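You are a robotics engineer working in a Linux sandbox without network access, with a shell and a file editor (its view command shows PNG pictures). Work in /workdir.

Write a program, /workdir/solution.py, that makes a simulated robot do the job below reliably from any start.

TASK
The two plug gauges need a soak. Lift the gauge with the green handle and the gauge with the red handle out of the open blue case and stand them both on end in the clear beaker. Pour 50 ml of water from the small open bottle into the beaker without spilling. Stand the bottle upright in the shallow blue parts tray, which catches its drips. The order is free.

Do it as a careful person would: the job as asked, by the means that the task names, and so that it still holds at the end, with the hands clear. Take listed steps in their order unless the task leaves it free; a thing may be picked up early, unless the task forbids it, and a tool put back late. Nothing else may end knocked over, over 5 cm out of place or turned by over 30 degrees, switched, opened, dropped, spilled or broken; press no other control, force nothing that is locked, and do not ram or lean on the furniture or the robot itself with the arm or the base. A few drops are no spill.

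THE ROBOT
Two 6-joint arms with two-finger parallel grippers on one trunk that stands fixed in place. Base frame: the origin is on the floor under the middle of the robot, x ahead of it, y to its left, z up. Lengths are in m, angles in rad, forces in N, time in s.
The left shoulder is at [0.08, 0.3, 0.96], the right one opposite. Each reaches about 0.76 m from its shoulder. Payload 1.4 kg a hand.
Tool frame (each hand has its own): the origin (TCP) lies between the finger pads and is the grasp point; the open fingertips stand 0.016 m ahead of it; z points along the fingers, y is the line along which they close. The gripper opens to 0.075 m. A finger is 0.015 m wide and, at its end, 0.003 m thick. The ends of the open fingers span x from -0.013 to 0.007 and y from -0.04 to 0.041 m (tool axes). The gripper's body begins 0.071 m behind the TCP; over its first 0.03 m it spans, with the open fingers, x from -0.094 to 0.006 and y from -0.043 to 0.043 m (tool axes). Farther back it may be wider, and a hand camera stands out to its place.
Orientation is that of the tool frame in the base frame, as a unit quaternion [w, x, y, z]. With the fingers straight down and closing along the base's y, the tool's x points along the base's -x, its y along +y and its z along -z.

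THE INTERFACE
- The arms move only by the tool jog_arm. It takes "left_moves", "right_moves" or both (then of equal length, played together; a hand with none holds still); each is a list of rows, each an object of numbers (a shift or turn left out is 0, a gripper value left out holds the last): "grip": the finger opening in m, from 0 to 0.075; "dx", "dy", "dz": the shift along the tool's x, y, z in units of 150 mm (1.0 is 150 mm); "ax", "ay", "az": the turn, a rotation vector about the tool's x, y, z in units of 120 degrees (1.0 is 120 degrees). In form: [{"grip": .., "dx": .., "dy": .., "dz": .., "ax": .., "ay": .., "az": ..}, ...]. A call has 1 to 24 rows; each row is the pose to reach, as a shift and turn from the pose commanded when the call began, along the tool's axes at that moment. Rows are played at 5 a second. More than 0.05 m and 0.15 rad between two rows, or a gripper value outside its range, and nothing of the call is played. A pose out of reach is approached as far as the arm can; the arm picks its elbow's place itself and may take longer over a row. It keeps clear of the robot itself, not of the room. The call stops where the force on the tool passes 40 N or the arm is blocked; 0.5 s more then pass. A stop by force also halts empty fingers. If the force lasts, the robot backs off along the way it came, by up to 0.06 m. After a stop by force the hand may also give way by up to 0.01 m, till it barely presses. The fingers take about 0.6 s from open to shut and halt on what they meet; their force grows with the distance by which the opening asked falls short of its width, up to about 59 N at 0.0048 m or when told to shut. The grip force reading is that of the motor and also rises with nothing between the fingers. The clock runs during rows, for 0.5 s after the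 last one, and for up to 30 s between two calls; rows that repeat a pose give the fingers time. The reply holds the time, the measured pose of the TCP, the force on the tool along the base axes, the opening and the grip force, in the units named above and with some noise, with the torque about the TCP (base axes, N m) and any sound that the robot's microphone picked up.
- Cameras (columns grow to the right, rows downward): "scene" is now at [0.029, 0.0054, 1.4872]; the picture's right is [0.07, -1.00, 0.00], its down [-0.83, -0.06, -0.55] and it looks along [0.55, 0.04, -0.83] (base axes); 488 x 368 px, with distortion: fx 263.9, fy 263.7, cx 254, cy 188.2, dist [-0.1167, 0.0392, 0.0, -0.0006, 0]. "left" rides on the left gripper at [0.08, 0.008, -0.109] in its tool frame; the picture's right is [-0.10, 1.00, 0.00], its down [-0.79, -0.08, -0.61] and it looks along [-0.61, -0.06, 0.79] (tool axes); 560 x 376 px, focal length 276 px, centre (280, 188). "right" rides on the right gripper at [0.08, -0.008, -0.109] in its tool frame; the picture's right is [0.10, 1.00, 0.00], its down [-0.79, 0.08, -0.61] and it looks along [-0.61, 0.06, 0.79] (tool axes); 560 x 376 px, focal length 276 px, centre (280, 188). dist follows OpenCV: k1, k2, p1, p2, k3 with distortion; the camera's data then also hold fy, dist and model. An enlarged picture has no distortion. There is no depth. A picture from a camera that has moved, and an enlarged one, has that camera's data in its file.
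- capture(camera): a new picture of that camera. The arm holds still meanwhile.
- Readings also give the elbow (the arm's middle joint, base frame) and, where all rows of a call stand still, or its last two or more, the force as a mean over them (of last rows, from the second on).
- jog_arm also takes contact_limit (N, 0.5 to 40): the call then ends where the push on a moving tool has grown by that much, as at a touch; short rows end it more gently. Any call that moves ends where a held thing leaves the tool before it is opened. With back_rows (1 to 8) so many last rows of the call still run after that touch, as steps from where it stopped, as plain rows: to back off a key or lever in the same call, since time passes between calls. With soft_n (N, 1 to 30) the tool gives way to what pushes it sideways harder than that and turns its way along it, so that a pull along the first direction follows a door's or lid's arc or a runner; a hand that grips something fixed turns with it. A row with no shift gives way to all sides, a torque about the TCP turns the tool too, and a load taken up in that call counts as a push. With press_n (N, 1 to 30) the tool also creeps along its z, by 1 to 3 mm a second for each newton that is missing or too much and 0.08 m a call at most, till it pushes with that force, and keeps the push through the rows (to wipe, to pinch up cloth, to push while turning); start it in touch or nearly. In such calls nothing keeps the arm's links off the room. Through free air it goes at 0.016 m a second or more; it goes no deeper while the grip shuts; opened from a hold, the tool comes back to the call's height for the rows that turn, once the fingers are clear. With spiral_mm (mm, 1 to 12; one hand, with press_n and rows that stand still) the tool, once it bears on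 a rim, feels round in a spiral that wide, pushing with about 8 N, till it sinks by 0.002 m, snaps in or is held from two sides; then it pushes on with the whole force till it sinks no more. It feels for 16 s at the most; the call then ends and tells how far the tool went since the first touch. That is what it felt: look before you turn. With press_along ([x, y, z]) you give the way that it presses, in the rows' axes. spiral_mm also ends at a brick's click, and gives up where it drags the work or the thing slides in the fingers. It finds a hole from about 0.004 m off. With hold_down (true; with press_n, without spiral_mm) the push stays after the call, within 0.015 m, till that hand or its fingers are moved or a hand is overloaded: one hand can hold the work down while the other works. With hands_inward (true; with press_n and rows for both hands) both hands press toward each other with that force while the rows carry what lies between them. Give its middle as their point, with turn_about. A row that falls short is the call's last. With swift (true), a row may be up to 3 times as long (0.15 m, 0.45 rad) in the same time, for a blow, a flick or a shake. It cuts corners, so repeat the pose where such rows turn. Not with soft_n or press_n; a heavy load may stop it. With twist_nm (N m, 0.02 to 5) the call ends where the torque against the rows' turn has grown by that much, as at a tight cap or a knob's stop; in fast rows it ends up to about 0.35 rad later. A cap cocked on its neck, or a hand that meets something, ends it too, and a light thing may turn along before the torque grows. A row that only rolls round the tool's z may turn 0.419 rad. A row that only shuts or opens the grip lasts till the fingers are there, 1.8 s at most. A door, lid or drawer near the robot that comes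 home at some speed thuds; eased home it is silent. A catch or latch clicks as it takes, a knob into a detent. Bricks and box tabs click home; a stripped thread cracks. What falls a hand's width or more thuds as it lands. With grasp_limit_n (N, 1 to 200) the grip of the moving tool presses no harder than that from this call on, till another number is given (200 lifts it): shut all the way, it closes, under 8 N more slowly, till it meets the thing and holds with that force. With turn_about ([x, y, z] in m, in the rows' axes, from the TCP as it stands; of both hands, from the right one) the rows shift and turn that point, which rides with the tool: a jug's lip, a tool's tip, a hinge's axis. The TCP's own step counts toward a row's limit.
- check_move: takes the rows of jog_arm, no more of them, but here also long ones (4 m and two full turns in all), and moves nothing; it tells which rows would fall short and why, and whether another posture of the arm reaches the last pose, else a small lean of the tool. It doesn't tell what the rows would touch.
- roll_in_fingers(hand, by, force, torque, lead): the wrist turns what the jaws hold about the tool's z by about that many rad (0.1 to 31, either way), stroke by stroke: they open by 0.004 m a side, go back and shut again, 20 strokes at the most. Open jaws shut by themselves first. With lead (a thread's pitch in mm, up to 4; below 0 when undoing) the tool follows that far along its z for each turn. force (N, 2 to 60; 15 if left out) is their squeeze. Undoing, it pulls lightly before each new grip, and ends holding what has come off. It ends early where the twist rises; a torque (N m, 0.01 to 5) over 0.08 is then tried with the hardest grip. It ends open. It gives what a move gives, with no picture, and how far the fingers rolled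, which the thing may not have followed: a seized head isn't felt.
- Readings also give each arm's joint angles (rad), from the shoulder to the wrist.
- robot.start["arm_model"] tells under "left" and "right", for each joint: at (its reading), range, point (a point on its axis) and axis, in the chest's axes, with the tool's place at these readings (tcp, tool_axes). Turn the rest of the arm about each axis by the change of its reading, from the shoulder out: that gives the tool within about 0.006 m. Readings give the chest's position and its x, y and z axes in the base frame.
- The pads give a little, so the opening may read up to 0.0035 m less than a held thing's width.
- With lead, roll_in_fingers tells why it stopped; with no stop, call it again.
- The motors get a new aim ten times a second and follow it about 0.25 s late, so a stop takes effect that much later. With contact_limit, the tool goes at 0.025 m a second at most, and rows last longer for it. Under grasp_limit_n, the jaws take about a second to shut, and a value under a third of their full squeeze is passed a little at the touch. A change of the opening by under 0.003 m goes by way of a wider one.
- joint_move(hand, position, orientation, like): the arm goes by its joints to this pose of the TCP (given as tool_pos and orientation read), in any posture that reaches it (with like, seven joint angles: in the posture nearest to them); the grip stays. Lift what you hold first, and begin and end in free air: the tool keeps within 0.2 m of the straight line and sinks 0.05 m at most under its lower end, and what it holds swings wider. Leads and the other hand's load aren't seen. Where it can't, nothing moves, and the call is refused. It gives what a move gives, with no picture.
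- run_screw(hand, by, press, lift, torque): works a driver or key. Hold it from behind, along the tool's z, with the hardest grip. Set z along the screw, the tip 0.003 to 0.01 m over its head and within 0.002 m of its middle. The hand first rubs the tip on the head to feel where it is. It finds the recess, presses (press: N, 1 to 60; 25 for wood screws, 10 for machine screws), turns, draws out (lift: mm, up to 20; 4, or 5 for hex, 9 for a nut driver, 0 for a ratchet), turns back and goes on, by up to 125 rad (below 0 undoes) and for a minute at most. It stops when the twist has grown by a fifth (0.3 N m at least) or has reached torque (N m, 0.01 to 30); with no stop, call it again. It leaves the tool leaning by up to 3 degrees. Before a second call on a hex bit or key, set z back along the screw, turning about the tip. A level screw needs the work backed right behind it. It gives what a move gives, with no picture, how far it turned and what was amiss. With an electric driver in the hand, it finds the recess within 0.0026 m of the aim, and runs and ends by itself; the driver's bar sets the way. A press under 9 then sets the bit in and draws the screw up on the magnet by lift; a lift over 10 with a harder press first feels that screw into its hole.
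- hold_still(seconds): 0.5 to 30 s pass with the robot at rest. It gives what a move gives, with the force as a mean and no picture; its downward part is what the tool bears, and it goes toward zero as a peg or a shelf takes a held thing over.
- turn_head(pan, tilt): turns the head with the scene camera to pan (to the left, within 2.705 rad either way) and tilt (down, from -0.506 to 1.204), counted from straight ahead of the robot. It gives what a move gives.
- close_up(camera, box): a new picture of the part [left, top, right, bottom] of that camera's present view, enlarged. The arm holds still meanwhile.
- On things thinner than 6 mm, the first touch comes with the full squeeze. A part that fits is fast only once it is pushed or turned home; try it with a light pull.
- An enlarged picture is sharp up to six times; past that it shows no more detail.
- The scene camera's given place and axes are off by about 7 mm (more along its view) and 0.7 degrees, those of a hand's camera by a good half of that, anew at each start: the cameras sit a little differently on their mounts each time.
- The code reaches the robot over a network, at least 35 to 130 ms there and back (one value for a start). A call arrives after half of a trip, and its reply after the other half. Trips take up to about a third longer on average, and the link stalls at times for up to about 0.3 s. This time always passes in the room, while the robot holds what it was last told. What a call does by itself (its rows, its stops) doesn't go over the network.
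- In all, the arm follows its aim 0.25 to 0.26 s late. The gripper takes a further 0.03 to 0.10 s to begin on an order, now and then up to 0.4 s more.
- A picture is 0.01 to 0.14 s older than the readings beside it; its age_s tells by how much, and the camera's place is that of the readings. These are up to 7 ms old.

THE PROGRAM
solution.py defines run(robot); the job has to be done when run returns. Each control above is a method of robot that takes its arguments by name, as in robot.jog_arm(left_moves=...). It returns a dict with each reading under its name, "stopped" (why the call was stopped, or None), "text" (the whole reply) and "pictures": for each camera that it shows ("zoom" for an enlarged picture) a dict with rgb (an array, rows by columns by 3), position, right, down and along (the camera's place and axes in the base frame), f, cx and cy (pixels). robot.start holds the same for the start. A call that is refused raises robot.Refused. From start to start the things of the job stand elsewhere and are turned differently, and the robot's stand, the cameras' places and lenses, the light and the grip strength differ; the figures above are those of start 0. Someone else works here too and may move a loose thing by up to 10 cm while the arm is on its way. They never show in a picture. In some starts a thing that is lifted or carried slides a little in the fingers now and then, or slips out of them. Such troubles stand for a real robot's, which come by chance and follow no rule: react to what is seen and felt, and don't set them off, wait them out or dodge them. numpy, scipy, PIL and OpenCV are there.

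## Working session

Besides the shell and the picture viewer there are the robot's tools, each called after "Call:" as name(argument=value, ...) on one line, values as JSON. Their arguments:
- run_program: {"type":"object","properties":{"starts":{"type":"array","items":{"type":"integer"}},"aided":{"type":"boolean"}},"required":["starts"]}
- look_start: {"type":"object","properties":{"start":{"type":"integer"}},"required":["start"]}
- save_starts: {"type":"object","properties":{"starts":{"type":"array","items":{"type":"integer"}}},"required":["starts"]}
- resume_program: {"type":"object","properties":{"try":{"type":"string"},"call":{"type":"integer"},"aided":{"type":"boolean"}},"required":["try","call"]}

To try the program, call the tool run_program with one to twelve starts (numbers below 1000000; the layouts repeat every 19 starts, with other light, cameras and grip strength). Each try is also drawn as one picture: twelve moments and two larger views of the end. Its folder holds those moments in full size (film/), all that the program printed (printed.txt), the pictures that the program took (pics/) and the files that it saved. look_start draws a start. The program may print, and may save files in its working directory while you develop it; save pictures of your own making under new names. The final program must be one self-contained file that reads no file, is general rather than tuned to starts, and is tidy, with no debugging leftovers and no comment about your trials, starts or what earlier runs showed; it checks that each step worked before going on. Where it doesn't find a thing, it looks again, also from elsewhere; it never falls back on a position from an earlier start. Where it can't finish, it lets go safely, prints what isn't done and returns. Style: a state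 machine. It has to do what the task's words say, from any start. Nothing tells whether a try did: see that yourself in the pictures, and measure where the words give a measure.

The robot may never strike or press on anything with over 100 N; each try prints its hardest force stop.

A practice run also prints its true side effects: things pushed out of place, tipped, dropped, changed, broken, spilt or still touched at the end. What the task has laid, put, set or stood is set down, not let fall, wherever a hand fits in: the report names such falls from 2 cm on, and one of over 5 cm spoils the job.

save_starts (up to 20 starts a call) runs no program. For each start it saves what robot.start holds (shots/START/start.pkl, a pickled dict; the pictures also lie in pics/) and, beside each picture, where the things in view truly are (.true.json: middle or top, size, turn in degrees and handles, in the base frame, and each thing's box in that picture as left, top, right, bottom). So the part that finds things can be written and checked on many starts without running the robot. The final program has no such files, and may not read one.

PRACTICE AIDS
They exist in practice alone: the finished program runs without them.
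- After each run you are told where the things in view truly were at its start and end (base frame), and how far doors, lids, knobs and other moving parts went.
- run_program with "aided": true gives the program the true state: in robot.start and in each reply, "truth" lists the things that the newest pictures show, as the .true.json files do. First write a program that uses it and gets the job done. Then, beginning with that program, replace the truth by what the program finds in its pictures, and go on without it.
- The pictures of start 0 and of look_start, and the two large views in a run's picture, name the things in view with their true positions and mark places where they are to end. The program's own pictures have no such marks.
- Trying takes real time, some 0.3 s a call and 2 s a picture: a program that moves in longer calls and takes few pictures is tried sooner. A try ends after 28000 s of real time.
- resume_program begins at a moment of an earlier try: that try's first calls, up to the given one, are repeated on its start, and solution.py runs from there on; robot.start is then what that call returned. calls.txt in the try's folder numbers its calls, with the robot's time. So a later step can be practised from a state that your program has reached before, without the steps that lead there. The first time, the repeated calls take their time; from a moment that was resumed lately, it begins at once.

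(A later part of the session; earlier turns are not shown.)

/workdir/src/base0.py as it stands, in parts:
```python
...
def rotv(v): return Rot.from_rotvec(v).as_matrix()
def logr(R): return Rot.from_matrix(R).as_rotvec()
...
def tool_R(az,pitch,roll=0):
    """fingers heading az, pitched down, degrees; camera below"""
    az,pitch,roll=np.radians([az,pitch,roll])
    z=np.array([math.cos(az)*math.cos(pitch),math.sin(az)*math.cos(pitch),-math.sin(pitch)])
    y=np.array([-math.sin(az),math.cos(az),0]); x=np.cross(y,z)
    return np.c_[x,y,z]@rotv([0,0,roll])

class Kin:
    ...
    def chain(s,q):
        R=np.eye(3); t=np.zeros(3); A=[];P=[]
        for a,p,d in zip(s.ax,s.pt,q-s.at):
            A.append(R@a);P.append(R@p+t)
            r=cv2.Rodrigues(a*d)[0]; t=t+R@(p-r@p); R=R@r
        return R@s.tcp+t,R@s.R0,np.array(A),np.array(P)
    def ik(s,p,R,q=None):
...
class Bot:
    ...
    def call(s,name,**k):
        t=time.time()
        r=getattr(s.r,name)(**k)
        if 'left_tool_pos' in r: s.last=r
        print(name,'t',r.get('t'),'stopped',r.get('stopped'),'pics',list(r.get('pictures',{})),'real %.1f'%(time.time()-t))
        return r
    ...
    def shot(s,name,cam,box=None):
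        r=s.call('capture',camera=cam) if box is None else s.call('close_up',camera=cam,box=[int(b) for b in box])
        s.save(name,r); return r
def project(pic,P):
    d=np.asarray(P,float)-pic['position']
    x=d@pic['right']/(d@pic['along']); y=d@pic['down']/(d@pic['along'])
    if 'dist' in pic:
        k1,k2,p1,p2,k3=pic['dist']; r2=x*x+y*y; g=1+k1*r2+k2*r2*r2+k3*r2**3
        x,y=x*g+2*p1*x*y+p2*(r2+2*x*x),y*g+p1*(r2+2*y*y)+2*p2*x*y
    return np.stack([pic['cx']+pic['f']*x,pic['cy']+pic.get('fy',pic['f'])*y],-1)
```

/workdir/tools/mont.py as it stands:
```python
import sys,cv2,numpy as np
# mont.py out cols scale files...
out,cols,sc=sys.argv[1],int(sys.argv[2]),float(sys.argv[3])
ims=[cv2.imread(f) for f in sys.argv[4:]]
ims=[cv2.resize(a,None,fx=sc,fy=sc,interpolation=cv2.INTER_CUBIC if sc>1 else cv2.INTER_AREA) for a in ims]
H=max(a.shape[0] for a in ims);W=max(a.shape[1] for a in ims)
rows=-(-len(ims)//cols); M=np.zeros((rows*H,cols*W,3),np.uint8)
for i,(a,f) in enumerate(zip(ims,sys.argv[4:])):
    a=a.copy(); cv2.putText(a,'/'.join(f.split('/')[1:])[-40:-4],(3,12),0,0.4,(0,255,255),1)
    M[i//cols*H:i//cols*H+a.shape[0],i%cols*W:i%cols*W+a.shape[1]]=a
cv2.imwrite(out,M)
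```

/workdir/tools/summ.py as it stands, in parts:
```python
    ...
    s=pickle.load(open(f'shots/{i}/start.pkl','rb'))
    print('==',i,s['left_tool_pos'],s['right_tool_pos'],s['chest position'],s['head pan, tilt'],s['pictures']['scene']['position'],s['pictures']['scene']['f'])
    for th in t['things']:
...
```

View /workdir/view/a.png

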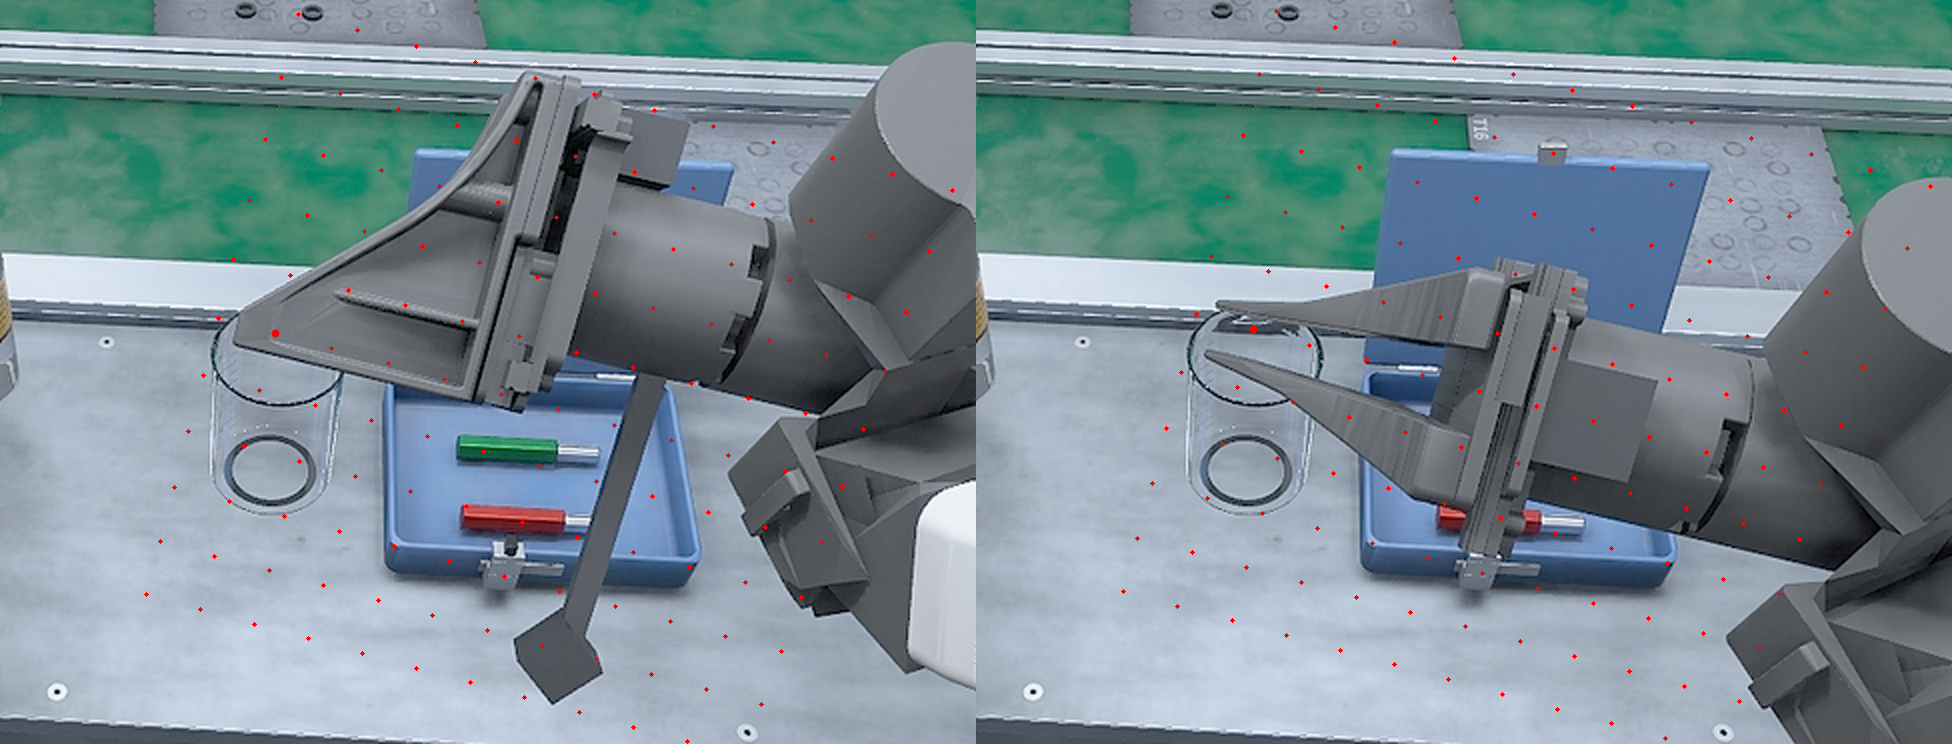

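View /workdir/view/b.png

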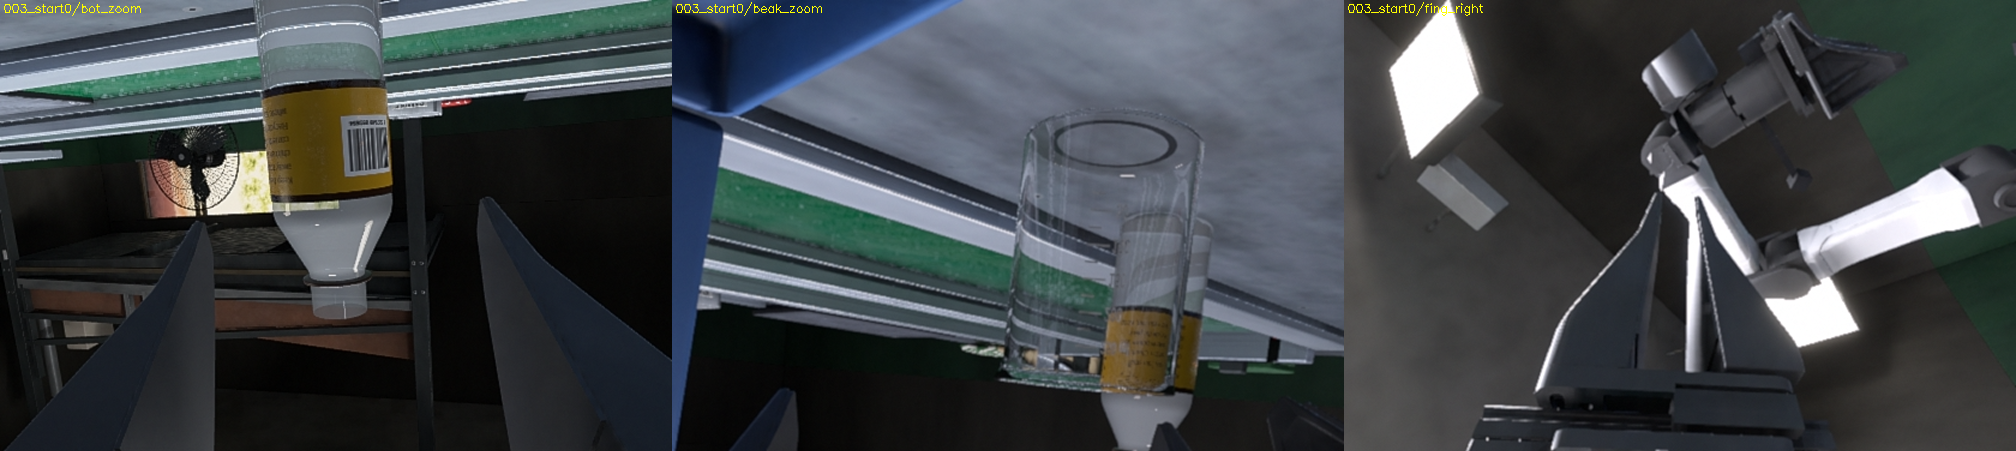

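```bash
cd /workdir; cat > tools/reach.py <<'E'
import pickle,sys
sys.path.insert(0,'src'); from base0 import *
s=pickle.load(open('shots/0/start.pkl','rb'))
K={h:Kin(s['arm_model'][h],np.array(s['chest position'])) for h in('left','right')}
def best(h,p,R):
    o=[]
    for q0 in ([0,0.5,1.5,0.5,1.57,0],[0,0.8,1,0.5,1.57,1.5],[0,0.8,1,0.5,1.57,-1.5]):
        q,e=K[h].ik(np.array(p),R,q0); o.append((e,q))
        if e<5e-4: break
    return min(o,key=lambda a:a[0])
if __name__=='__main__':
  for cam in (-1,1):
    print('camera side y',cam)
    for (x,y) in ((0.441,-0.1),(0.491,-0.2),(0.541,-0.15),(0.541,-0.1),(0.591,-0.2),(0.591,-0.1)):
        line=[]
        for th in (-15,0,15,25,35):   # tool z leaning to +y
            ok=[]
            for lean in range(0,46,3):
                z=np.array([0,0,-1.]); X=np.array([0,cam,0.]); R=np.c_[X,np.cross(z,X),z]
                R=rotv([0,-math.radians(lean),0])@rotv([math.radians(th),0,0])@R
                p=np.array([x,y-0.005,0.89])-R[:,2]*0.011
                e,q=best('right',p,R)
                if e<5e-4 and q[2]>0.3: ok.append((lean,round(q[5],2)))
            line.append(f'th{th}: '+(f'{ok[0]}..{ok[-1]}' if ok else 'none'))
        print((x,y),' | '.join(line).replace('np.float64',''))
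  for h in ('left','right'):
    for (x,y) in ((0.414,0.074),(0.464,-0.003),(0.531,-0.01),(0.61,0.029),(0.601,0.108),(0.63,-0.03)):
        az=math.degrees(math.atan2(y-(0.3 if h=='left' else -0.3),x-0.06))
        ok=[p for p in range(0,95,5) if (lambda e,q:e<5e-4 and q[2]>0.3)(*best(h,[x,y,0.965],tool_R(az,p)))]
        ok2=[p for p in range(0,95,5) if (lambda e,q:e<5e-4 and q[2]>0.3)(*best(h,[x,y,1.065],tool_R(az,p)))]
        print(h,(x,y),round(az),ok[-1:],ok2[-1:])
E
python3 tools/reach.py
```

```text
camera side y -1
(0.441, -0.1) th-15: (0, (-0.91))..(45, (-0.8)) | th0: (0, (-1.01))..(45, (-0.99)) | th15: (0, (-1.09))..(45, (-1.12)) | th25: (0, (-1.14))..(45, (-1.18)) | th35: (0, (-1.18))..(45, (-1.24))
(0.491, -0.2) th-15: (0, (-1.16))..(45, (-1.13)) | th0: (0, (-1.26))..(45, (-1.26)) | th15: (0, (-1.35))..(45, (-1.36)) | th25: (0, (-1.42))..(45, (-1.43)) | th35: (0, (-1.49))..(45, (-1.49))
(0.541, -0.15) th-15: (12, (-1.07))..(45, (-1.09)) | th0: (6, (-1.19))..(45, (-1.21)) | th15: (0, (-1.28))..(45, (-1.3)) | th25: (0, (-1.32))..(45, (-1.35)) | th35: (0, (-1.37))..(45, (-1.4))
(0.541, -0.1) th-15: (18, (-0.97))..(45, (-0.99)) | th0: (9, (-1.09))..(45, (-1.13)) | th15: (3, (-1.18))..(45, (-1.22)) | th25: (0, (-1.22))..(45, (-1.27)) | th35: (0, (-1.25))..(45, (-1.31))
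(0.591, -0.2) th-15: (15, (-1.2))..(45, (-1.23)) | th0: (12, (-1.3))..(45, (-1.33)) | th15: (9, (-1.39))..(45, (-1.41)) | th25: (9, (-1.44))..(45, (-1.46)) | th35: (6, (-1.5))..(45, (-1.51))
(0.591, -0.1) th-15: (30, (-1.02))..(45, (-1.05)) | th0: (21, (-1.13))..(45, (-1.18)) | th15: (15, (-1.2))..(45, (-1.26)) | th25: (12, (-1.24))..(45, (-1.3)) | th35: (9, (-1.28))..(45, (-1.34))
camera side y 1
(0.441, -0.1) th-15: none | th0: (0, (1.95))..(45, (1.97)) | th15: (0, (1.85))..(45, (1.83)) | th25: (0, (1.8))..(45, (1.77)) | th35: (0, (1.75))..(45, (1.72))
(0.491, -0.2) th-15: (0, (1.8))..(45, (1.82)) | th0: (0, (1.69))..(45, (1.69)) | th15: (0, (1.59))..(45, (1.59)) | th25: (0, (1.52))..(45, (1.52)) | th35: (0, (1.45))..(45, (1.46))
(0.541, -0.15) th-15: (6, (1.89))..(45, (1.89)) | th0: (0, (1.78))..(45, (1.77)) | th15: (0, (1.69))..(45, (1.68)) | th25: (0, (1.64))..(45, (1.63)) | th35: (0, (1.59))..(45, (1.59))
(0.541, -0.1) th-15: (9, (2.0))..(45, (2.0)) | th0: (3, (1.88))..(45, (1.86)) | th15: (0, (1.8))..(45, (1.77)) | th25: (0, (1.75))..(45, (1.72)) | th35: (0, (1.71))..(45, (1.69))
(0.591, -0.2) th-15: (12, (1.77))..(45, (1.76)) | th0: (9, (1.67))..(45, (1.66)) | th15: (6, (1.58))..(45, (1.58)) | th25: (6, (1.53))..(45, (1.53)) | th35: (6, (1.47))..(45, (1.48))
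(0.591, -0.1) th-15: (18, (1.97))..(45, (1.95)) | th0: (12, (1.86))..(45, (1.83)) | th15: (9, (1.78))..(45, (1.75)) | th25: (6, (1.74))..(45, (1.71)) | th35: (3, (1.7))..(45, (1.67))
left (0.414, 0.074) -33 [85] [70]
left (0.464, -0.003) -37 [70] [55]
left (0.531, -0.01) -33 [55] [45]
left (0.61, 0.029) -26 [45] [35]
left (0.601, 0.108) -20 [55] [45]
left (0.63, -0.03) -30 [35] [25]
right (0.414, 0.074) 47 [70] [55]
right (0.464, -0.003) 36 [70] [55]
right (0.531, -0.01) 32 [60] [45]
right (0.61, 0.029) 31 [40] [30]
right (0.601, 0.108) 37 [30] [20]
right (0.63, -0.03) 25 [45] [30]
```

```bash
cd /workdir; cat >> src/base0.py <<'E'
UP=np.array([0,0,1.])
def hvec(az): return np.array([math.cos(math.radians(az)),math.sin(math.radians(az)),0])
def follow(b,h,poses,step=0.03,astep=0.1,grip=None,**k):
    p0,R0=b.pose(h); pts=[]; p,R=p0,R0
    for p1,R1 in poses:
        p1=np.array(p1,float); w=logr(R.T@R1)
        n=max(1,math.ceil(np.linalg.norm(p1-p)/step),math.ceil(np.linalg.norm(w)/astep))
        pts+=[(p+(p1-p)*i/n,R@rotv(w*i/n)) for i in range(1,n+1)]; p,R=p1,R1
    for s in range(0,len(pts),24):
        rows=[]
        for p,R in pts[s:s+24]:
            row=dict(zip(('dx','dy','dz','ax','ay','az'),map(float,np.r_[R0.T@(p-p0)/0.15,logr(R0.T@R)/math.radians(120)])))
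            if grip is not None: row['grip']=grip
            rows.append(row)
        r=b.call('jog_arm',**{h+'_moves':rows},**k); p0,R0=p,R
        if r['stopped']: break
    p1,R1=b.pose(h)
    print('   ',h,'err mm',np.round((p1-p)*1000,1),'deg',np.round(np.degrees(logr(R1@R.T)),1),'F',r[h+'_force'],'q',r[h+'_joint angles'],'gap',r[h+'_finger_gap'],r[h+'_grip_force'])
    extra=[l for l in r['text'].split('\n') if not l.startswith(('t:','left_','right_','chest','head pan','right joints allow','left joints allow'))]
    if extra: print('   ',extra)
    return r
def settle(b,h,p,R,n=3,tol=0.0015):
    for i in range(n):
        p1,R1=b.pose(h)
        if np.linalg.norm(p1-p)<tol and np.linalg.norm(logr(R1@R.T))<0.01: break
        follow(b,h,[(p,R)])
def truth(b):
    r=b.call('capture',camera='scene'); return {t['name']:t for t in r['truth']},r['pictures']['scene']
def grip(b,h,g,n=3,**k):
    r=b.call('jog_arm',**{h+'_moves':[{'grip':g}]*n},**k); print('    gap',r[h+'_finger_gap'],r[h+'_grip_force']); return r
E
cat src/base0.py > solution.py; cat >> solution.py <<'E'
def run(robot):
    b=Bot(robot); L='left'
    T={t['name']:t for t in robot.start['truth']}
    follow(b,'right',[([0.26,-0.3,1.0],tool_R(0,70))]); follow(b,L,[([0.28,0.3,1.0],tool_R(0,70))])
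    B=np.array(T['small water bottle']['centre']); az=math.degrees(math.atan2(B[1]-0.3,B[0]-0.06))
    R=tool_R(az,30); G=np.array([B[0],B[1],0.955])-0.004*hvec(az)
    follow(b,L,[(G-0.08*hvec(az)+0.04*UP,R)])
    T,pic=truth(b); B=np.array(T['small water bottle']['centre']); print(B)
    G=np.array([B[0],B[1],0.955])-0.004*hvec(az)
    follow(b,L,[(G-0.06*hvec(az),R)]); settle(b,L,G-0.06*hvec(az),R); b.shot('pre','left')
    follow(b,L,[(G,R)],step=0.015); settle(b,L,G,R); b.shot('at','left')
    grip(b,L,0.0,grasp_limit_n=30)
    p,R=b.pose(L); b.shot('held','left')
    base=R.T@(np.array([B[0],B[1],0.88])-p); a=R.T@UP; n=R.T@hvec(az-60)
    lip=base+0.14*a+0.011*n
    follow(b,L,[(p+0.06*UP,R)],step=0.012)
    T,pic=truth(b); K=np.array(T['sample beaker']['centre']); print(T['small water bottle'],K)
    paz=math.degrees(math.atan2(K[1]-0.3,K[0]-0.06))-80
    R1=rotv(UP*math.radians(paz-(az-60)))@R
    def pose(t):
        Rt=rotv(np.cross(UP,hvec(paz))*math.radians(t))@R1
        f=np.clip((t-20)/40,0,1)
        l=np.array([K[0],K[1],1.05-0.05*f])-hvec(paz)*(0.05-0.038*f)
        return l-Rt@lip,Rt
    follow(b,'right',[([0.26,-0.2,1.02],tool_R(10,40)),([K[0]-0.16,K[1]-0.06,0.97],tool_R(20,32))])
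    follow(b,L,[pose(0)],step=0.015,astep=0.05)
    T,pic=truth(b); K=np.array(T['sample beaker']['centre']); print(T['small water bottle'],K)
    r=b.shot('rv','right'); rp=r['pictures']['right']
    t0=0
    for t in (40,55,62,68,72,76,80,83,86):
        follow(b,L,[pose(x) for x in np.linspace(t0,t,1+math.ceil((t-t0)/3))[1:]]); t0=t
        settle(b,L,*pose(t),n=1,tol=0.003)
        b.call('hold_still',seconds=2)
        u,v=project(pic,K+[0,0,0.02]); r=b.shot(f's{t}','scene',[u-45,v-38,u+45,v+32])
        print(t,[x for x in r['truth'] if 'bottle' in x['name'] or 'beaker' in x['name']])
        u,v=project(rp,K); r=b.shot(f'r{t}','right',[u-120,max(v-70,0),u+120,v+110])
    b.shot('lv','left')
    follow(b,L,[pose(x) for x in np.linspace(t0,0,20)[1:]])
    u,v=project(pic,K); b.shot('send','scene',[u-40,v-30,u+40,v+30])
    u,v=project(rp,K-[0,0,0.03]); r=b.shot('rend','right',[u-60,max(v-40,0),u+60,v+40])
    b.shot('lend','left')
E
```

```text
(no output)
```

Call:
run_program(starts=[0], aided=true)

```text
start 0: the program ran to its end; ended at 73 s after 69 calls; force stops 0; side effects: beaker tipped; beaker was pushed out of place; water bottle is still touched; picture: runs/004_start0/film.png
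truly, at the start (base frame, m): green plug gauge middle [0.541, -0.15, 0.89], turned 180.0 degrees; sample beaker middle [0.528, -0.005, 0.927], turned 151.0 degrees; red plug gauge middle [0.491, -0.15, 0.89], turned 180.0 degrees; small water bottle middle [0.583, 0.173, 0.95], turned 91.0 degrees; parts tray top [0.429, 0.25, 0.884], turned 97.0 degrees; blue parts tray middle [0.429, 0.25, 0.889], turned 97.0 degrees; water bottle cap middle [0.45, 0.45, 0.887], turned -180.0 degrees; gauge case catch middle [0.449, -0.128, 0.905], slid to 0.022 (shut 0.0, open 0.022); blue gauge case middle [0.519, -0.15, 0.894], turned -180.0 degrees; gauge case lid middle [0.606, -0.151, 0.971], turned to 105.0 degrees (shut 0.0, open 105.0); belt speed dial middle [0.545, 0.59, 0.946], turned to 0.0 degrees (shut -90.0, open 90.0)
truly, at the end (base frame, m): green plug gauge middle [0.542, -0.154, 0.89], turned 179.0 degrees; sample beaker middle [0.595, 0.009, 0.914], turned -154.0 degrees; red plug gauge middle [0.492, -0.153, 0.89], turned 179.0 degrees; small water bottle middle [0.561, 0.094, 0.952], turned 54.0 degrees; parts tray top [0.429, 0.25, 0.884], turned 97.0 degrees; gauge case catch middle [0.45, -0.131, 0.905], slid to 0.022 (shut 0.0, open 0.022); blue gauge case middle [0.52, -0.154, 0.894], turned 179.0 degrees; blue parts tray middle [0.429, 0.25, 0.889], turned 97.0 degrees; gauge case lid middle [0.606, -0.156, 0.971], turned to 105.0 degrees (shut 0.0, open 105.0); empty graphite tray middle [0.768, -0.27, 0.883], turned -180.0 degrees
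truly, parts that move: gauge case catch slides from 0 (shut) to 22 (open) mm: 22 at the start, 22 to 22 on the way, 22 at the end; gauge case lid turns from 0 (shut) to 105 (open) degrees: 105 at the start, 105 to 105 on the way, 105 at the end; belt speed dial turns from -90 (shut) to 90 (open) degrees: 0 at the start, 0 to 0 on the way, 0 at the end; belt emergency stop slides from 0 (shut) to 8 (open) mm: 0 at the start, 0 to 0 on the way, 0 at the end
, 'centre': [0.45, 0.45, 0.887], 'size': [0.029, 0.029, 0.014], 'yaw': -180.0, 'tilt': 0, 'foot_top_z': [0.88, 0.894]}]
close_up t None stopped None pics ['zoom'] real 1.7
jog_arm t 59.8 stopped None pics [] real 3.4
    left err mm [-0.6 -3.3  3.6] deg [-1.2 -0.7 -0.1] F [-3.0, 2.4, 6.4] q [0.698, 0.539, 0.0, 1.494, 0.222, 2.26, -1.234] gap 0.0467 29.6
jog_arm t 60.6 stopped None pics [] real 3.9
    left err mm [-0.2 -3.2  4.2] deg [-0.8 -0.8 -0.3] F [-2.4, 1.2, 6.5] q [0.698, 0.539, 0.0, 1.494, 0.22, 2.26, -1.244] gap 0.0467 29.4
hold_still t 63.2 stopped None pics [] real 6.1
close_up t None stopped None pics ['zoom'] real 1.8
83 [{'name': 'sample beaker', 'centre': [0.529, -0.011, 0.928], 'size': [0.075, 0.071, 0.095], 'yaw': 147.0, 'tilt': 1, 'foot_top_z': [0.88, 0.976]}, {'name': 'small water bottle', 'centre': [0.559, 0.06, 1.002], 'size': [0.049, 0.049, 0.14], 'yaw': 0.0, 'tilt': 82, 'foot_top_z': [0.961, 1.042]}, {'name': 'water bottle cap', 'centre': [0.45, 0.45, 0.887], 'size': [0.029, 0.029, 0.014], 'yaw': -180.0, 'tilt': 0, 'foot_top_z': [0.88, 0.894]}]
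close_up t None stopped None pics ['zoom'] real 1.9
jog_arm t 64.3 stopped None pics [] real 3.2
    left err mm [ 0.7 -1.2  5.8] deg [-0.8 -1.   0.1] F [-0.3, -1.6, 8.9] q [0.703, 0.543, 0.0, 1.496, 0.195, 2.304, -1.286] gap 0.0467 29.2
jog_arm t 65.3 stopped None pics [] real 5.6
    left err mm [ 1.1 -1.2  6.1] deg [-0.5 -1.2 -0.1] F [0.3, -1.9, 11.0] q [0.703, 0.541, 0.0, 1.503, 0.183, 2.304, -1.299] gap 0.0467 29.5
hold_still t 68.0 stopped None pics [] real 13.0
close_up t None stopped None pics ['zoom'] real 2.5
86 [{'name': 'sample beaker', 'centre': [0.532, -0.009, 0.928], 'size': [0.075, 0.071, 0.095], 'yaw': 146.0, 'tilt': 0, 'foot_top_z': [0.88, 0.975]}, {'name': 'small water bottle', 'centre': [0.56, 0.062, 1.008], 'size': [0.049, 0.049, 0.14], 'yaw': -9.0, 'tilt': 85, 'foot_top_z': [0.971, 1.044]}, {'name': 'water bottle cap', 'centre': [0.45, 0.45, 0.887], 'size': [0.029, 0.029, 0.014], 'yaw': -180.0, 'tilt': 0, 'foot_top_z': [0.88, 0.894]}]
close_up t None stopped None pics ['zoom'] real 2.7
capture t None stopped None pics ['left'] real 2.6
jog_arm t 72.9 stopped None pics [] real 23.9
    left err mm [  7.8  37.2 -29.9] deg [11.5  2.8  2.5] F [4.8, 1.0, 6.4] q [0.316, 0.501, 0.0, 1.48, 0.365, 1.192, -0.457] gap 0.0467 29.6
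close_up t None stopped None pics ['zoom'] real 3.7
close_up t None stopped None pics ['zoom'] real 2.8
capture t None stopped None pics ['left'] real 2.8
```

```bash
cd /workdir; F=runs/004_start0; grep -v -e '^close_up' -e '^capture' -e '^hold' $F/printed.txt | sed -e "s/'size': \[[^]]*\], //g" -e "s/{'name': 'water bottle cap[^}]*}//" | cut -c1-260 | head -60; python3 tools/mont.py view/a.png 4 0.85 $F/held_left.png $F/rv_right.png $F/s40*png $F/r40*png  $F/s68*png $F/r68*png $F/s80*png $F/r80*png $F/s86*png $F/r86*png $F/lv*png $F/send*png
```

```text
jog_arm t 1.6 stopped None pics [] real 2.2
    right err mm [-0.4  1.4 -3.4] deg [0.  0.5 0.5] F [0.1, 0.5, -2.2] q [0.005, -0.424, 0.0, 2.087, 1.138, 1.569, 0.0] gap 0.0749 0.0
jog_arm t 3.0 stopped None pics [] real 1.8
    left err mm [-0.2  0.4 -3.5] deg [0.1 0.7 0. ] F [0.1, -0.3, -2.9] q [-0.002, -0.344, 0.0, 2.039, 1.108, 1.573, 0.0] gap 0.0752 0.0
jog_arm t 5.6 stopped None pics [] real 2.8
    left err mm [-3.2  2.5  6.5] deg [-0.1 -0.3  0.5] F [-1.7, 1.7, 2.1] q [0.236, 0.0, 0.0, 2.073, 0.016, 1.576, 0.003] gap 0.0752 0.2
[0.583 0.173 0.95 ]
jog_arm t 6.7 stopped None pics [] real 1.5
    left err mm [ 4.  -2.   6.4] deg [-0.4 -1.2 -0.3] F [-3.0, 0.1, 1.4] q [0.239, 0.152, 0.0, 2.091, -0.169, 1.566, 0.0] gap 0.0752 0.2
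jog_arm t 7.6 stopped None pics [] real 1.0
    left err mm [ 1.9 -0.7  1.9] deg [-0.1 -0.6 -0. ] F [1.1, -0.8, 3.2] q [0.239, 0.154, 0.0, 2.098, -0.168, 1.573, 0.0] gap 0.0752 0.1
jog_arm t 8.4 stopped None pics [] real 1.0
    left err mm [-1.4 -0.5 -3.2] deg [0.2 0.7 0.1] F [-4.8, 1.3, -0.1] q [0.239, 0.155, 0.0, 2.101, -0.15, 1.573, 0.0] gap 0.0752 0.0
jog_arm t 9.2 stopped None pics [] real 1.1
    left err mm [-1.2  0.2 -2.4] deg [0.2 0.4 0.1] F [0.0, 0.5, 1.0] q [0.239, 0.155, 0.0, 2.101, -0.154, 1.573, 0.0] gap 0.0752 0.1
jog_arm t 11.0 stopped None pics [] real 2.4
    left err mm [-1.4  0.2 -0.2] deg [ 0.   0.1 -0.1] F [-5.4, 1.8, -0.9] q [0.237, 0.358, 0.0, 1.834, -0.098, 1.567, -0.002] gap 0.0752 0.2
jog_arm t 13.6 stopped None pics [] real 3.1
    gap 0.0467 29.4
jog_arm t 15.5 stopped None pics [] real 3.1
    left err mm [ -2.1   0.1 -22. ] deg [ 0.8  3.  -0. ] F [-0.1, 0.4, -4.2] q [0.237, 0.33, 0.0, 1.676, 0.14, 1.564, -0.002] gap 0.0467 29.3
{'name': 'small water bottle', 'centre': [0.581, 0.175, 0.987], 'yaw': 91.0, 'tilt': 3, 'foot_top_z': [0.916, 1.058]} [ 0.528 -0.005  0.927]
jog_arm t 18.7 stopped None pics [] real 4.9
    right err mm [-0.2 -5.5  0.3] deg [-0.4  0.1 -0.8] F [-3.0, -4.1, -1.5] q [0.771, -0.171, 0.0, 2.311, 0.038, 1.937, 0.239] gap 0.0749 0.0
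jog_arm t 22.1 stopped None pics [] real 5.5
    left err mm [ 1.7  3.6 12.9] deg [-0.  -1.3  1.1] F [-9.7, 1.9, -3.0] q [0.337, 0.417, 0.0, 1.567, 0.169, 1.082, -0.319] gap 0.0467 30.2
{'name': 'small water bottle', 'centre': [0.554, 0.058, 0.993], 'yaw': 53.0, 'tilt': 1, 'foot_top_z': [0.922, 1.064]} [ 0.528 -0.005  0.927]
jog_arm t 25.9 stopped None pics [] real 5.8
    left err mm [-0.8 -3.3  5.6] deg [-0.7 -0.4 -1. ] F [-0.6, 0.1, 0.0] q [0.506, 0.449, 0.0, 1.477, 0.36, 1.616, -0.785] gap 0.0467 30.2
jog_arm t 26.7 stopped None pics [] real 1.7
    left err mm [-0.8 -0.4 -2.4] deg [-0.1  0.2 -0.4] F [-5.1, 3.9, -2.0] q [0.504, 0.457, 0.0, 1.487, 0.356, 1.625, -0.784] gap 0.0467 29.2
40 [{'name': 'sample beaker', 'centre': [0.528, -0.005, 0.927], 'yaw': 151.0, 'tilt': 0, 'foot_top_z': [0.88, 0.975]}, {'name': 'small water bottle', 'centre': [0.557, 0.071, 0.974], 'yaw': 45.0, 'tilt': 38, 'foot_top_z': [0.9, 1.048]}, ]
jog_arm t 31.2 stopped None pics [] real 3.9
    left err mm [1.1 1.7 1.6] deg [-0.4  0.1  0.5] F [-1.0, 1.5, 1.6] q [0.586, 0.492, 0.0, 1.484, 0.333, 1.871, -0.909] gap 0.0467 29.6
jog_arm t 32.0 stopped None pics [] real 1.9
    left err mm [ 1.7 -0.4  2.4] deg [-0.2 -0.6  0.3] F [0.0, 1.5, 1.1] q [0.592, 0.492, 0.0, 1.485, 0.323, 1.876, -0.916] gap 0.0467 30.0
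55 [{'name': 'sample beaker', 'centre': [0.529, -0.008, 0.927], 'yaw': 151.0, 'tilt': 0, 'foot_top_z': [0.88, 0.975]}, {'name': 'small water bottle', 'centre': [0.559, 0.066, 0.974], 'yaw': 39.0, 'tilt': 54, 'foot_top_z': [0.908, 1.039]}, ]
jog_arm t 36.2 stopped None pics [] real 3.0
    left err mm [ 1.1 -0.9  7.1] deg [-0.4 -1.1 -0. ] F [-2.7, 2.0, 1.9] q [0.627, 0.499, 0.0, 1.494, 0.297, 1.981, -0.991] gap 0.0467 29.1
jog_arm t 37.0 stopped None pics [] real 1.7
    left err mm [ 2.1 -0.9  7.1] deg [-0.6 -1.3 -0. ] F [-0.8, 0.3, 2.0] q [0.625, 0.501, 0.0, 1.494, 0.29, 1.979, -0.991] gap 0.0467 30.1
62 [{'name': 'sample beaker', 'centre': [0.529, -0.011, 0.927], 'yaw': 150.0, 'tilt': 0, 'foot_top_z': [0.88, 0.975]}, {'name': 'small water bottle', 'centre': [0.559, 0.063, 0.98], 'yaw': 35.0, 'tilt': 61, 'foot_top_z': [0.919, 1.04]}, ]
jog_arm t 40.9 stopped None pics [] real 2.4
    left err mm [ 2.  -1.8  5. ] deg [-0.9 -0.7  0. ] F [1.8, -1.4, 3.2] q [0.646, 0.517, 0.0, 1.48, 0.291, 2.058, -1.051] gap 0.0467 29.8
jog_arm t 41.8 stopped None pics [] real 1.8
    left err mm [ 2.4 -2.1  4.8] deg [-0.6 -0.9 -0.1] F [0.6, -0.3, 5.0] q [0.648, 0.517, 0.0, 1.484, 0.286, 2.059, -1.054] gap 0.0467 29.5
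68 [{'name': 'sample beaker', 'centre': [0.53, -0.012, 0.927], 'yaw': 150.0, 'tilt': 0, 'foot_top_z': [0.88, 0.975]}, {'name': 'small water bottle', 'centre': [0.56, 0.064, 0.984], 'yaw': 29.0, 'tilt': 67, 'foot_top_z': [0.929, 1.04]}, ]
jog_arm t 45.7 stopped None pics [] real 2.0
    left err mm [ 0.3 -0.3  3.9] deg [-0.4 -0.5  0.1] F [-1.4, 1.6, 5.0] q [0.66, 0.52, 0.0, 1.485, 0.286, 2.115, -1.101] gap 0.0467 29.3
jog_arm t 46.5 stopped None pics [] real 2.4
    left err mm [ 0.8 -1.4  4.2] deg [-0.4 -0.9  0.1] F [0.2, 0.4, 5.2] q [0.661, 0.52, 0.0, 1.489, 0.272, 2.119, -1.103] gap 0.0467 30.2
72 [{'name': 'sample beaker', 'centre': [0.53, -0.011, 0.928], 'yaw': 149.0, 'tilt': 1, 'foot_top_z': [0.88, 0.977]}, {'name': 'small water bottle', 'centre': [0.559, 0.065, 0.988], 'yaw': 23.0, 'tilt': 71, 'foot_top_z': [0.937, 1.04]}, ]
jog_arm t 50.5 stopped None pics [] real 3.0
    left err mm [0.4 0.9 3.1] deg [-0.3 -0.5  0.6] F [-4.1, 2.1, 5.0] q [0.672, 0.531, 0.0, 1.484, 0.271, 2.176, -1.147] gap 0.0467 29.9
jog_arm t 51.3 stopped None pics [] real 3.8
    left err mm [ 1.  -0.1  3.3] deg [-0.1 -0.5  0.1] F [-3.4, 3.7, 7.2] q [0.672, 0.531, 0.0, 1.485, 0.267, 2.175, -1.155] gap 0.0467 29.6
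76 [{'name': 'sample beaker', 'centre': [0.53, -0.009, 0.929], 'yaw': 148.0, 'tilt': 3, 'foot_top_z': [0.879, 0.979]}, {'name': 'small water bottle', 'centre': [0.56, 0.067, 0.992], 'yaw': 15.0, 'tilt': 75, 'foot_top_z': [0.945, 1.04]}, ]
jog_arm t 55.2 stopped None pics [] real 4.2
    left err mm [ 0.6 -2.5  1.4] deg [-1.7 -0.2 -0.3] F [0.2, -0.9, 7.4] q [0.684, 0.534, 0.0, 1.491, 0.243, 2.206, -1.19] gap 0.0467 29.2
jog_arm t 56.0 stopped None pics [] real 3.5
```

View /workdir/view/a.png

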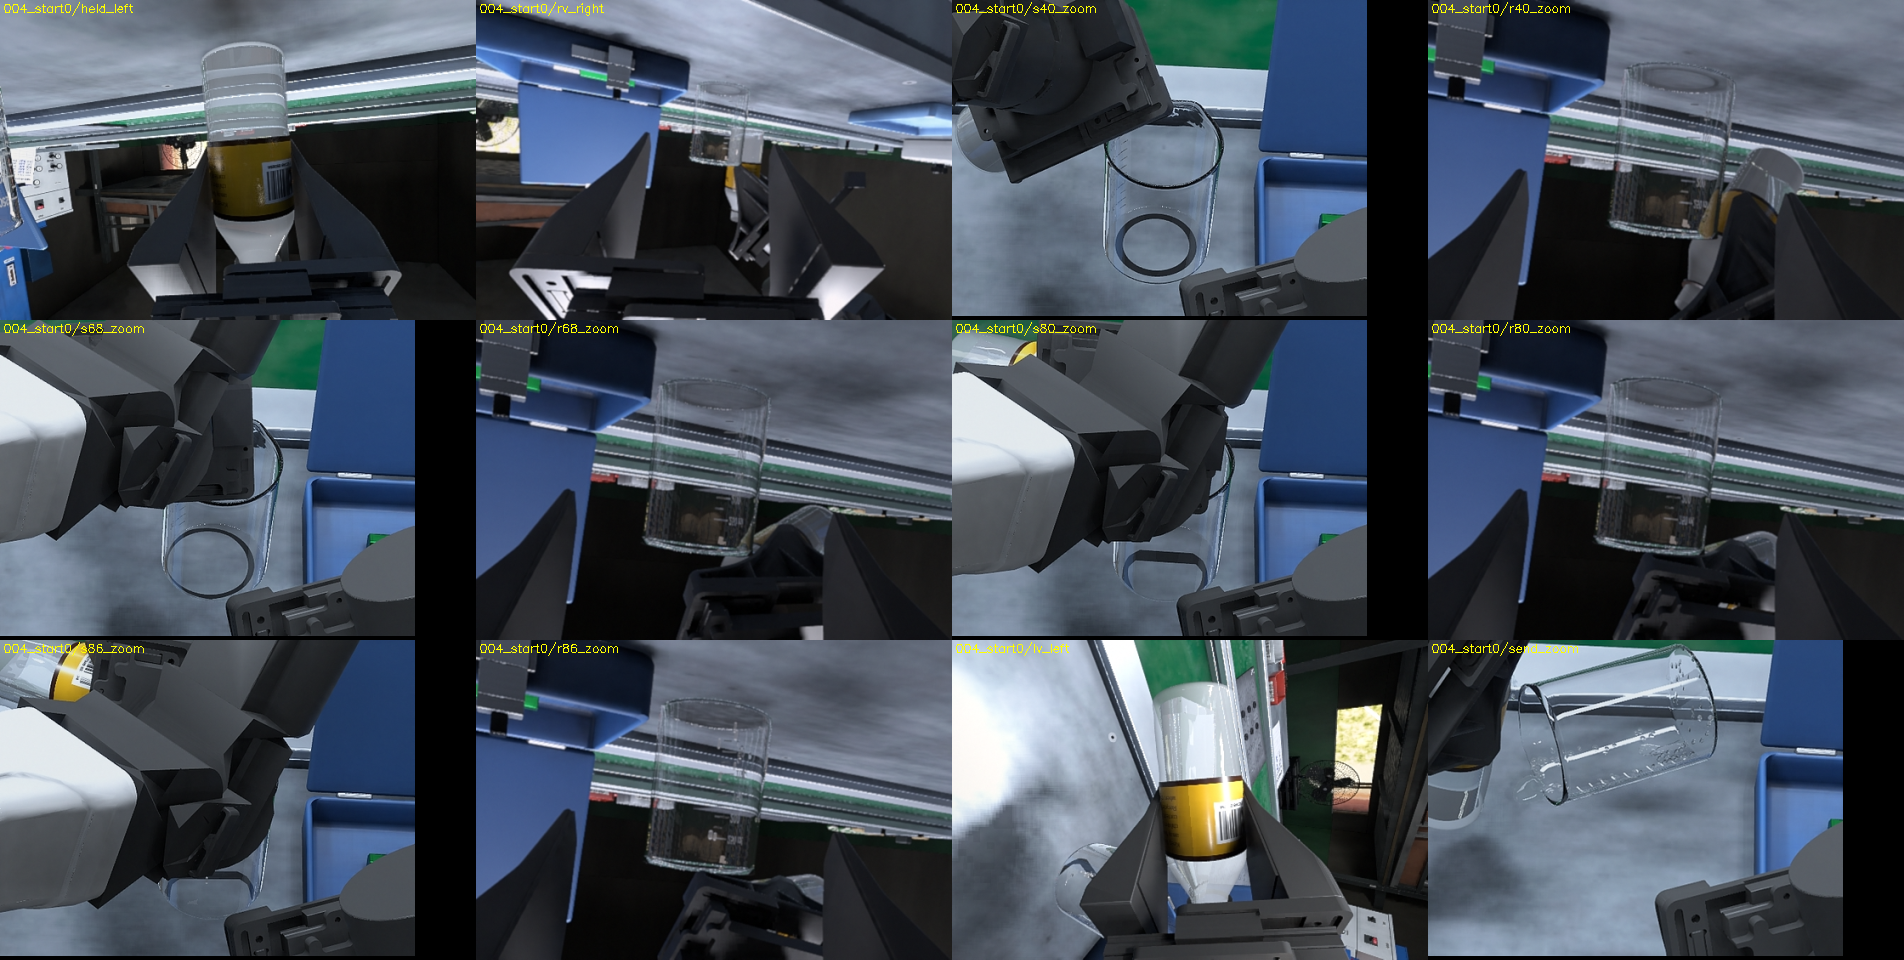

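```bash
cd /workdir; F=runs/004_start0; cat > tools/crop.py <<'E'
import sys,cv2,numpy as np
# crop.py out scale gamma  file:x0,y0,x1,y1[:r] ...
out,sc,g=sys.argv[1],float(sys.argv[2]),float(sys.argv[3]); ims=[]
for s in sys.argv[4:]:
    f,*o=s.split(':'); a=cv2.imread(f)
    if o and o[0]:
        x0,y0,x1,y1=map(int,o[0].split(',')); a=a[y0:y1,x0:x1]
    if len(o)>1: a=a[::-1,::-1]
    ims.append(cv2.resize((255*(a/255.)**g).astype(np.uint8),None,fx=sc,fy=sc,interpolation=cv2.INTER_CUBIC))
H=max(a.shape[0] for a in ims)
cv2.imwrite(out,np.hstack([np.pad(a,((0,H-a.shape[0]),(0,4),(0,0))) for a in ims]))
E
python3 tools/crop.py view/a.png 2 0.8 $F/r40_zoom.png:190,50,380,300:r $F/r86_zoom.png:190,50,380,300:r $F/lv_left.png:200,30,380,330:r $F/send_zoom.png:0,0,360,260
```

```text
(no output)
```

View /workdir/view/a.png

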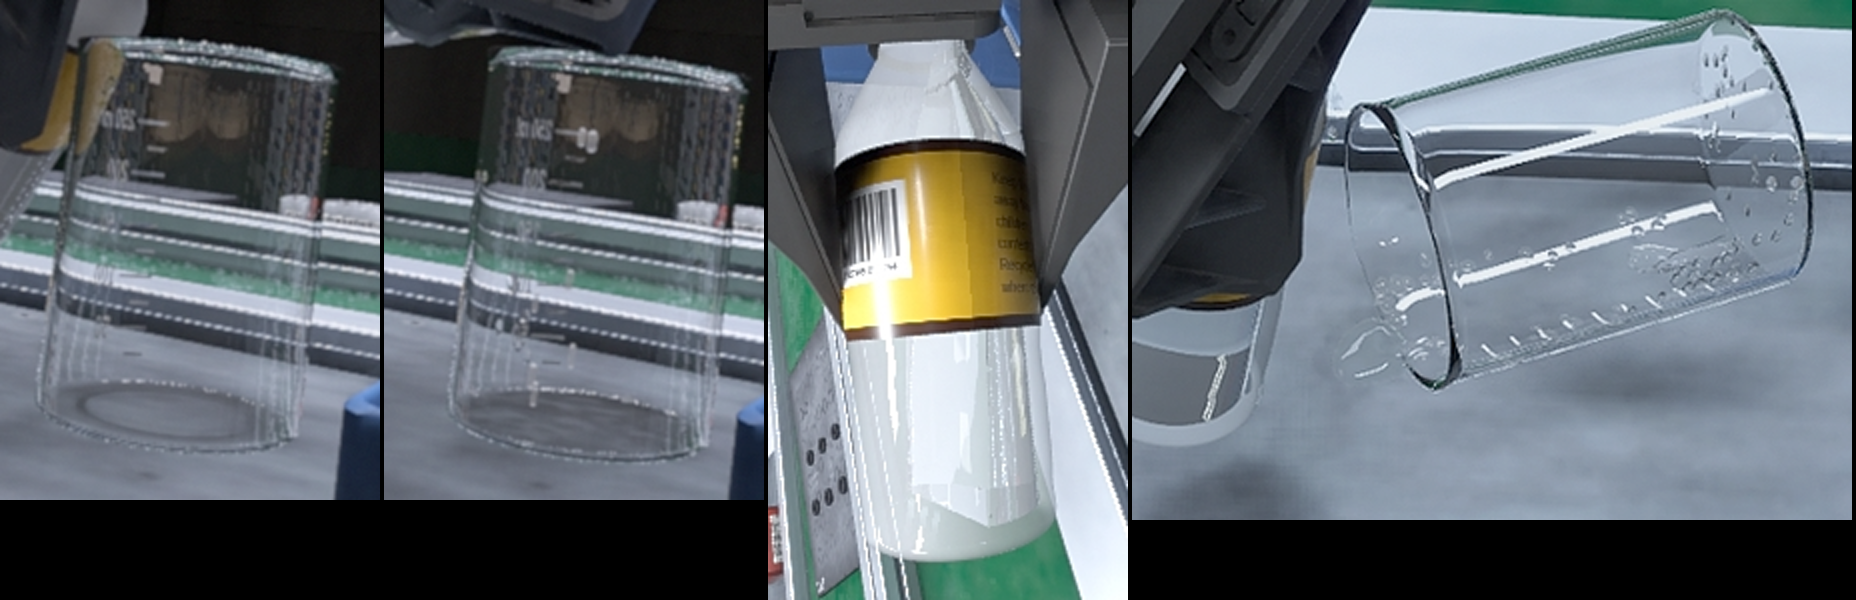

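```bash
cd /workdir; cat > tools/pourgeo.py <<'E'
import pickle,sys
sys.path.insert(0,'src'); sys.path.insert(0,'tools'); from base0 import *
from reach import K,best
def grip_pts(g):
    P=[]
    zs=np.array([0.016,0.004,-0.017,-0.04,-0.052,-0.06,-0.066,-0.09]); xs=np.array([-0.006,-0.013,-0.026,-0.045,-0.06,-0.08,-0.094,-0.094]); th=np.array([.003,.005,.009,.016,.02,.022,.022,.022])
    for z in np.linspace(0.016,-0.09,30):
        x1=np.interp(-z,-zs,xs); t=np.interp(-z,-zs,th)
        for x in np.linspace(0.007,x1,8):
            for y in (g/2,g/2+t):
                P+= [(x,y,z),(x,-y,z)]
    for z in np.linspace(-0.09,-0.2,8):
        for a in np.linspace(0,6.28,12): P.append((-0.044+0.032*np.cos(a),0.032*np.sin(a),z))
    for x in (0.078,0.108):
        for y in (-0.005,0.025):
            for z in (-0.103,-0.135): P.append((x,y,z))
    return np.array(P)
def bottle_pts():
    P=[]
    for h in np.linspace(0,0.14,29):
        r=np.interp(h,[0,0.1,0.122,0.126,0.14],[0.0245,0.0245,0.0145,0.012,0.012])
        for a in np.linspace(0,6.28,24): P.append((r*np.cos(a),r*np.sin(a),h))
    return np.array(P)
def clear(P,c,r,top):
    dr=np.hypot(*(P[:,:2]-c).T)-r; dz=P[:,2]-top
    return np.where((dr>0)&(dz>0),np.hypot(dr,dz),np.maximum(dr,dz)).min()
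if __name__=='__main__':
  G=grip_pts(0.047); Bp=bottle_pts()
  for pitch,hg in ((30,0.075),(35,0.06),(25,0.075)):
    R=tool_R(0,pitch); Gb=G@R.T+[-0.004,0,hg]
    print('pitch',pitch,'hg',hg,'lowest',Gb[:,2].min().round(3))
    for gam in (0,15,30,45,60):
        n=hvec(-90+gam); lip=0.14*UP+0.011*n; o=[]
        for t in (45,60,75,85,92):
            Rt=rotv(np.cross(UP,n)*math.radians(t))
            l=np.array([0,0,0.975+0.03])-0.003*n
            o.append((round(1000*clear((Gb-lip)@Rt.T+l,0,0.037,0.975)),round(1000*clear((Bp-lip)@Rt.T+l,0,0.037,0.975))))
        s=''
        for (x,y) in ((0.414,0.074),(0.464,-0.003),(0.531,-0.01),(0.61,0.029),(0.601,0.108),(0.63,-0.03)):
            ok=[]
            for paz in range(-170,-40,10):
                Rz=rotv(UP*math.radians(paz+90-gam)); good=True
                for t in (92,45):
                    Rt=Rz@rotv(np.cross(UP,n)*math.radians(t))
                    p=np.array([x,y,1.01+(92-t)*0.001])+Rt@(np.array([-0.004,0,hg])-lip)
                    e,q=best('left',p,Rt@R)
                    if e>5e-4 or q[2]<0.35 or (np.minimum(q-K['left'].lo,K['left'].hi-q)<0.12).any(): good=False;break
                if good: ok.append(paz)
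            s+=f' {ok[0]}..{ok[-1]}' if ok else ' none'
        print('  gam',gam,o,s)
E
python3 tools/pourgeo.py; python3 - <<'E'
import sys,re
sys.path.insert(0,'/workdir/src');sys.path.insert(0,'/workdir/tools')
from reach import *
import pickle,glob
for f in ['s1','r2']:
    r=pickle.load(open(f'/workdir/runs/002_start0/{f}.pkl','rb')); print(r.keys(), r['text'])
q=np.array([0.646, 0.517,1.48, 0.291, 2.058, -1.051]); 
print(K['right'].chain(np.array([0.489, 0.066, 2.018, 0.03, 1.381, -0.119]))[0], np.array([0.46,-0.06,1.0])+[-.0047,.0007,-.0049])
E
```

```text
pitch 30 hg 0.075 lowest 0.033
  gam 0 [(-16, -11), (-9, -2), (-4, 7), (-3, 14), (-5, 19)]  -170..-90 -170..-100 -170..-90 -170..-80 -170..-80 -170..-100
  gam 15 [(-14, -11), (-6, -2), (2, 7), (5, 14), (1, 19)]  -170..-80 -170..-90 -170..-90 -160..-90 -170..-70 -150..-110
  gam 30 [(-9, -11), (-2, -2), (7, 7), (13, 14), (12, 19)]  -160..-80 -160..-90 -160..-90 -140..-100 -140..-80 none
  gam 45 [(-3, -11), (4, -2), (14, 7), (21, 14), (24, 19)]  -150..-90 -150..-100 -140..-100 none -120..-90 none
  gam 60 [(2, -11), (11, -2), (21, 7), (28, 14), (32, 19)]  -140..-100 -140..-110 none none none none
pitch 35 hg 0.06 lowest 0.031
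  gam 0 [(-17, -11), (-11, -2), (-7, 7), (-5, 14), (-6, 19)]  -170..-100 -170..-100 -170..-90 -170..-90 -170..-80 -170..-110
  gam 15 [(-13, -11), (-7, -2), (0, 7), (1, 14), (-3, 19)]  -170..-90 -170..-90 -170..-90 -160..-90 -170..-80 -140..-120
  gam 30 [(-7, -11), (-2, -2), (6, 7), (7, 14), (3, 19)]  -160..-90 -160..-90 -160..-100 -140..-100 -140..-80 none
  gam 45 [(0, -11), (6, -2), (15, 7), (16, 14), (14, 19)]  -150..-90 -150..-100 -140..-110 none -120..-100 none
  gam 60 [(6, -11), (15, -2), (24, 7), (28, 14), (25, 19)]  -140..-100 -140..-110 none none none none
pitch 25 hg 0.075 lowest 0.021
  gam 0 [(-16, -11), (-8, -2), (-3, 7), (-3, 14), (-4, 19)]  -170..-90 -170..-90 -170..-90 -170..-80 -170..-70 -170..-90
  gam 15 [(-13, -11), (-5, -2), (3, 7), (7, 14), (5, 19)]  -170..-80 -170..-80 -170..-80 -160..-80 -170..-70 -150..-90
  gam 30 [(-8, -11), (-1, -2), (9, 7), (15, 14), (17, 19)]  -150..-80 -160..-90 -160..-90 -140..-90 -140..-80 -110..-110
  gam 45 [(-1, -11), (6, -2), (15, 7), (22, 14), (27, 19)]  -150..-80 -150..-90 -140..-100 none -120..-90 none
  gam 60 [(4, -11), (12, -2), (22, 7), (29, 14), (34, 19)]  -140..-90 -140..-110 none none none none
dict_keys(['stopped', 'text', 'taken', 'truth', 'pictures']) taken
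dict_keys(['stopped', 'text', 'taken', 'truth', 'pictures']) taken
[ 0.45539931 -0.05974808  0.99506488] [ 0.4553 -0.0593  0.9951]
```

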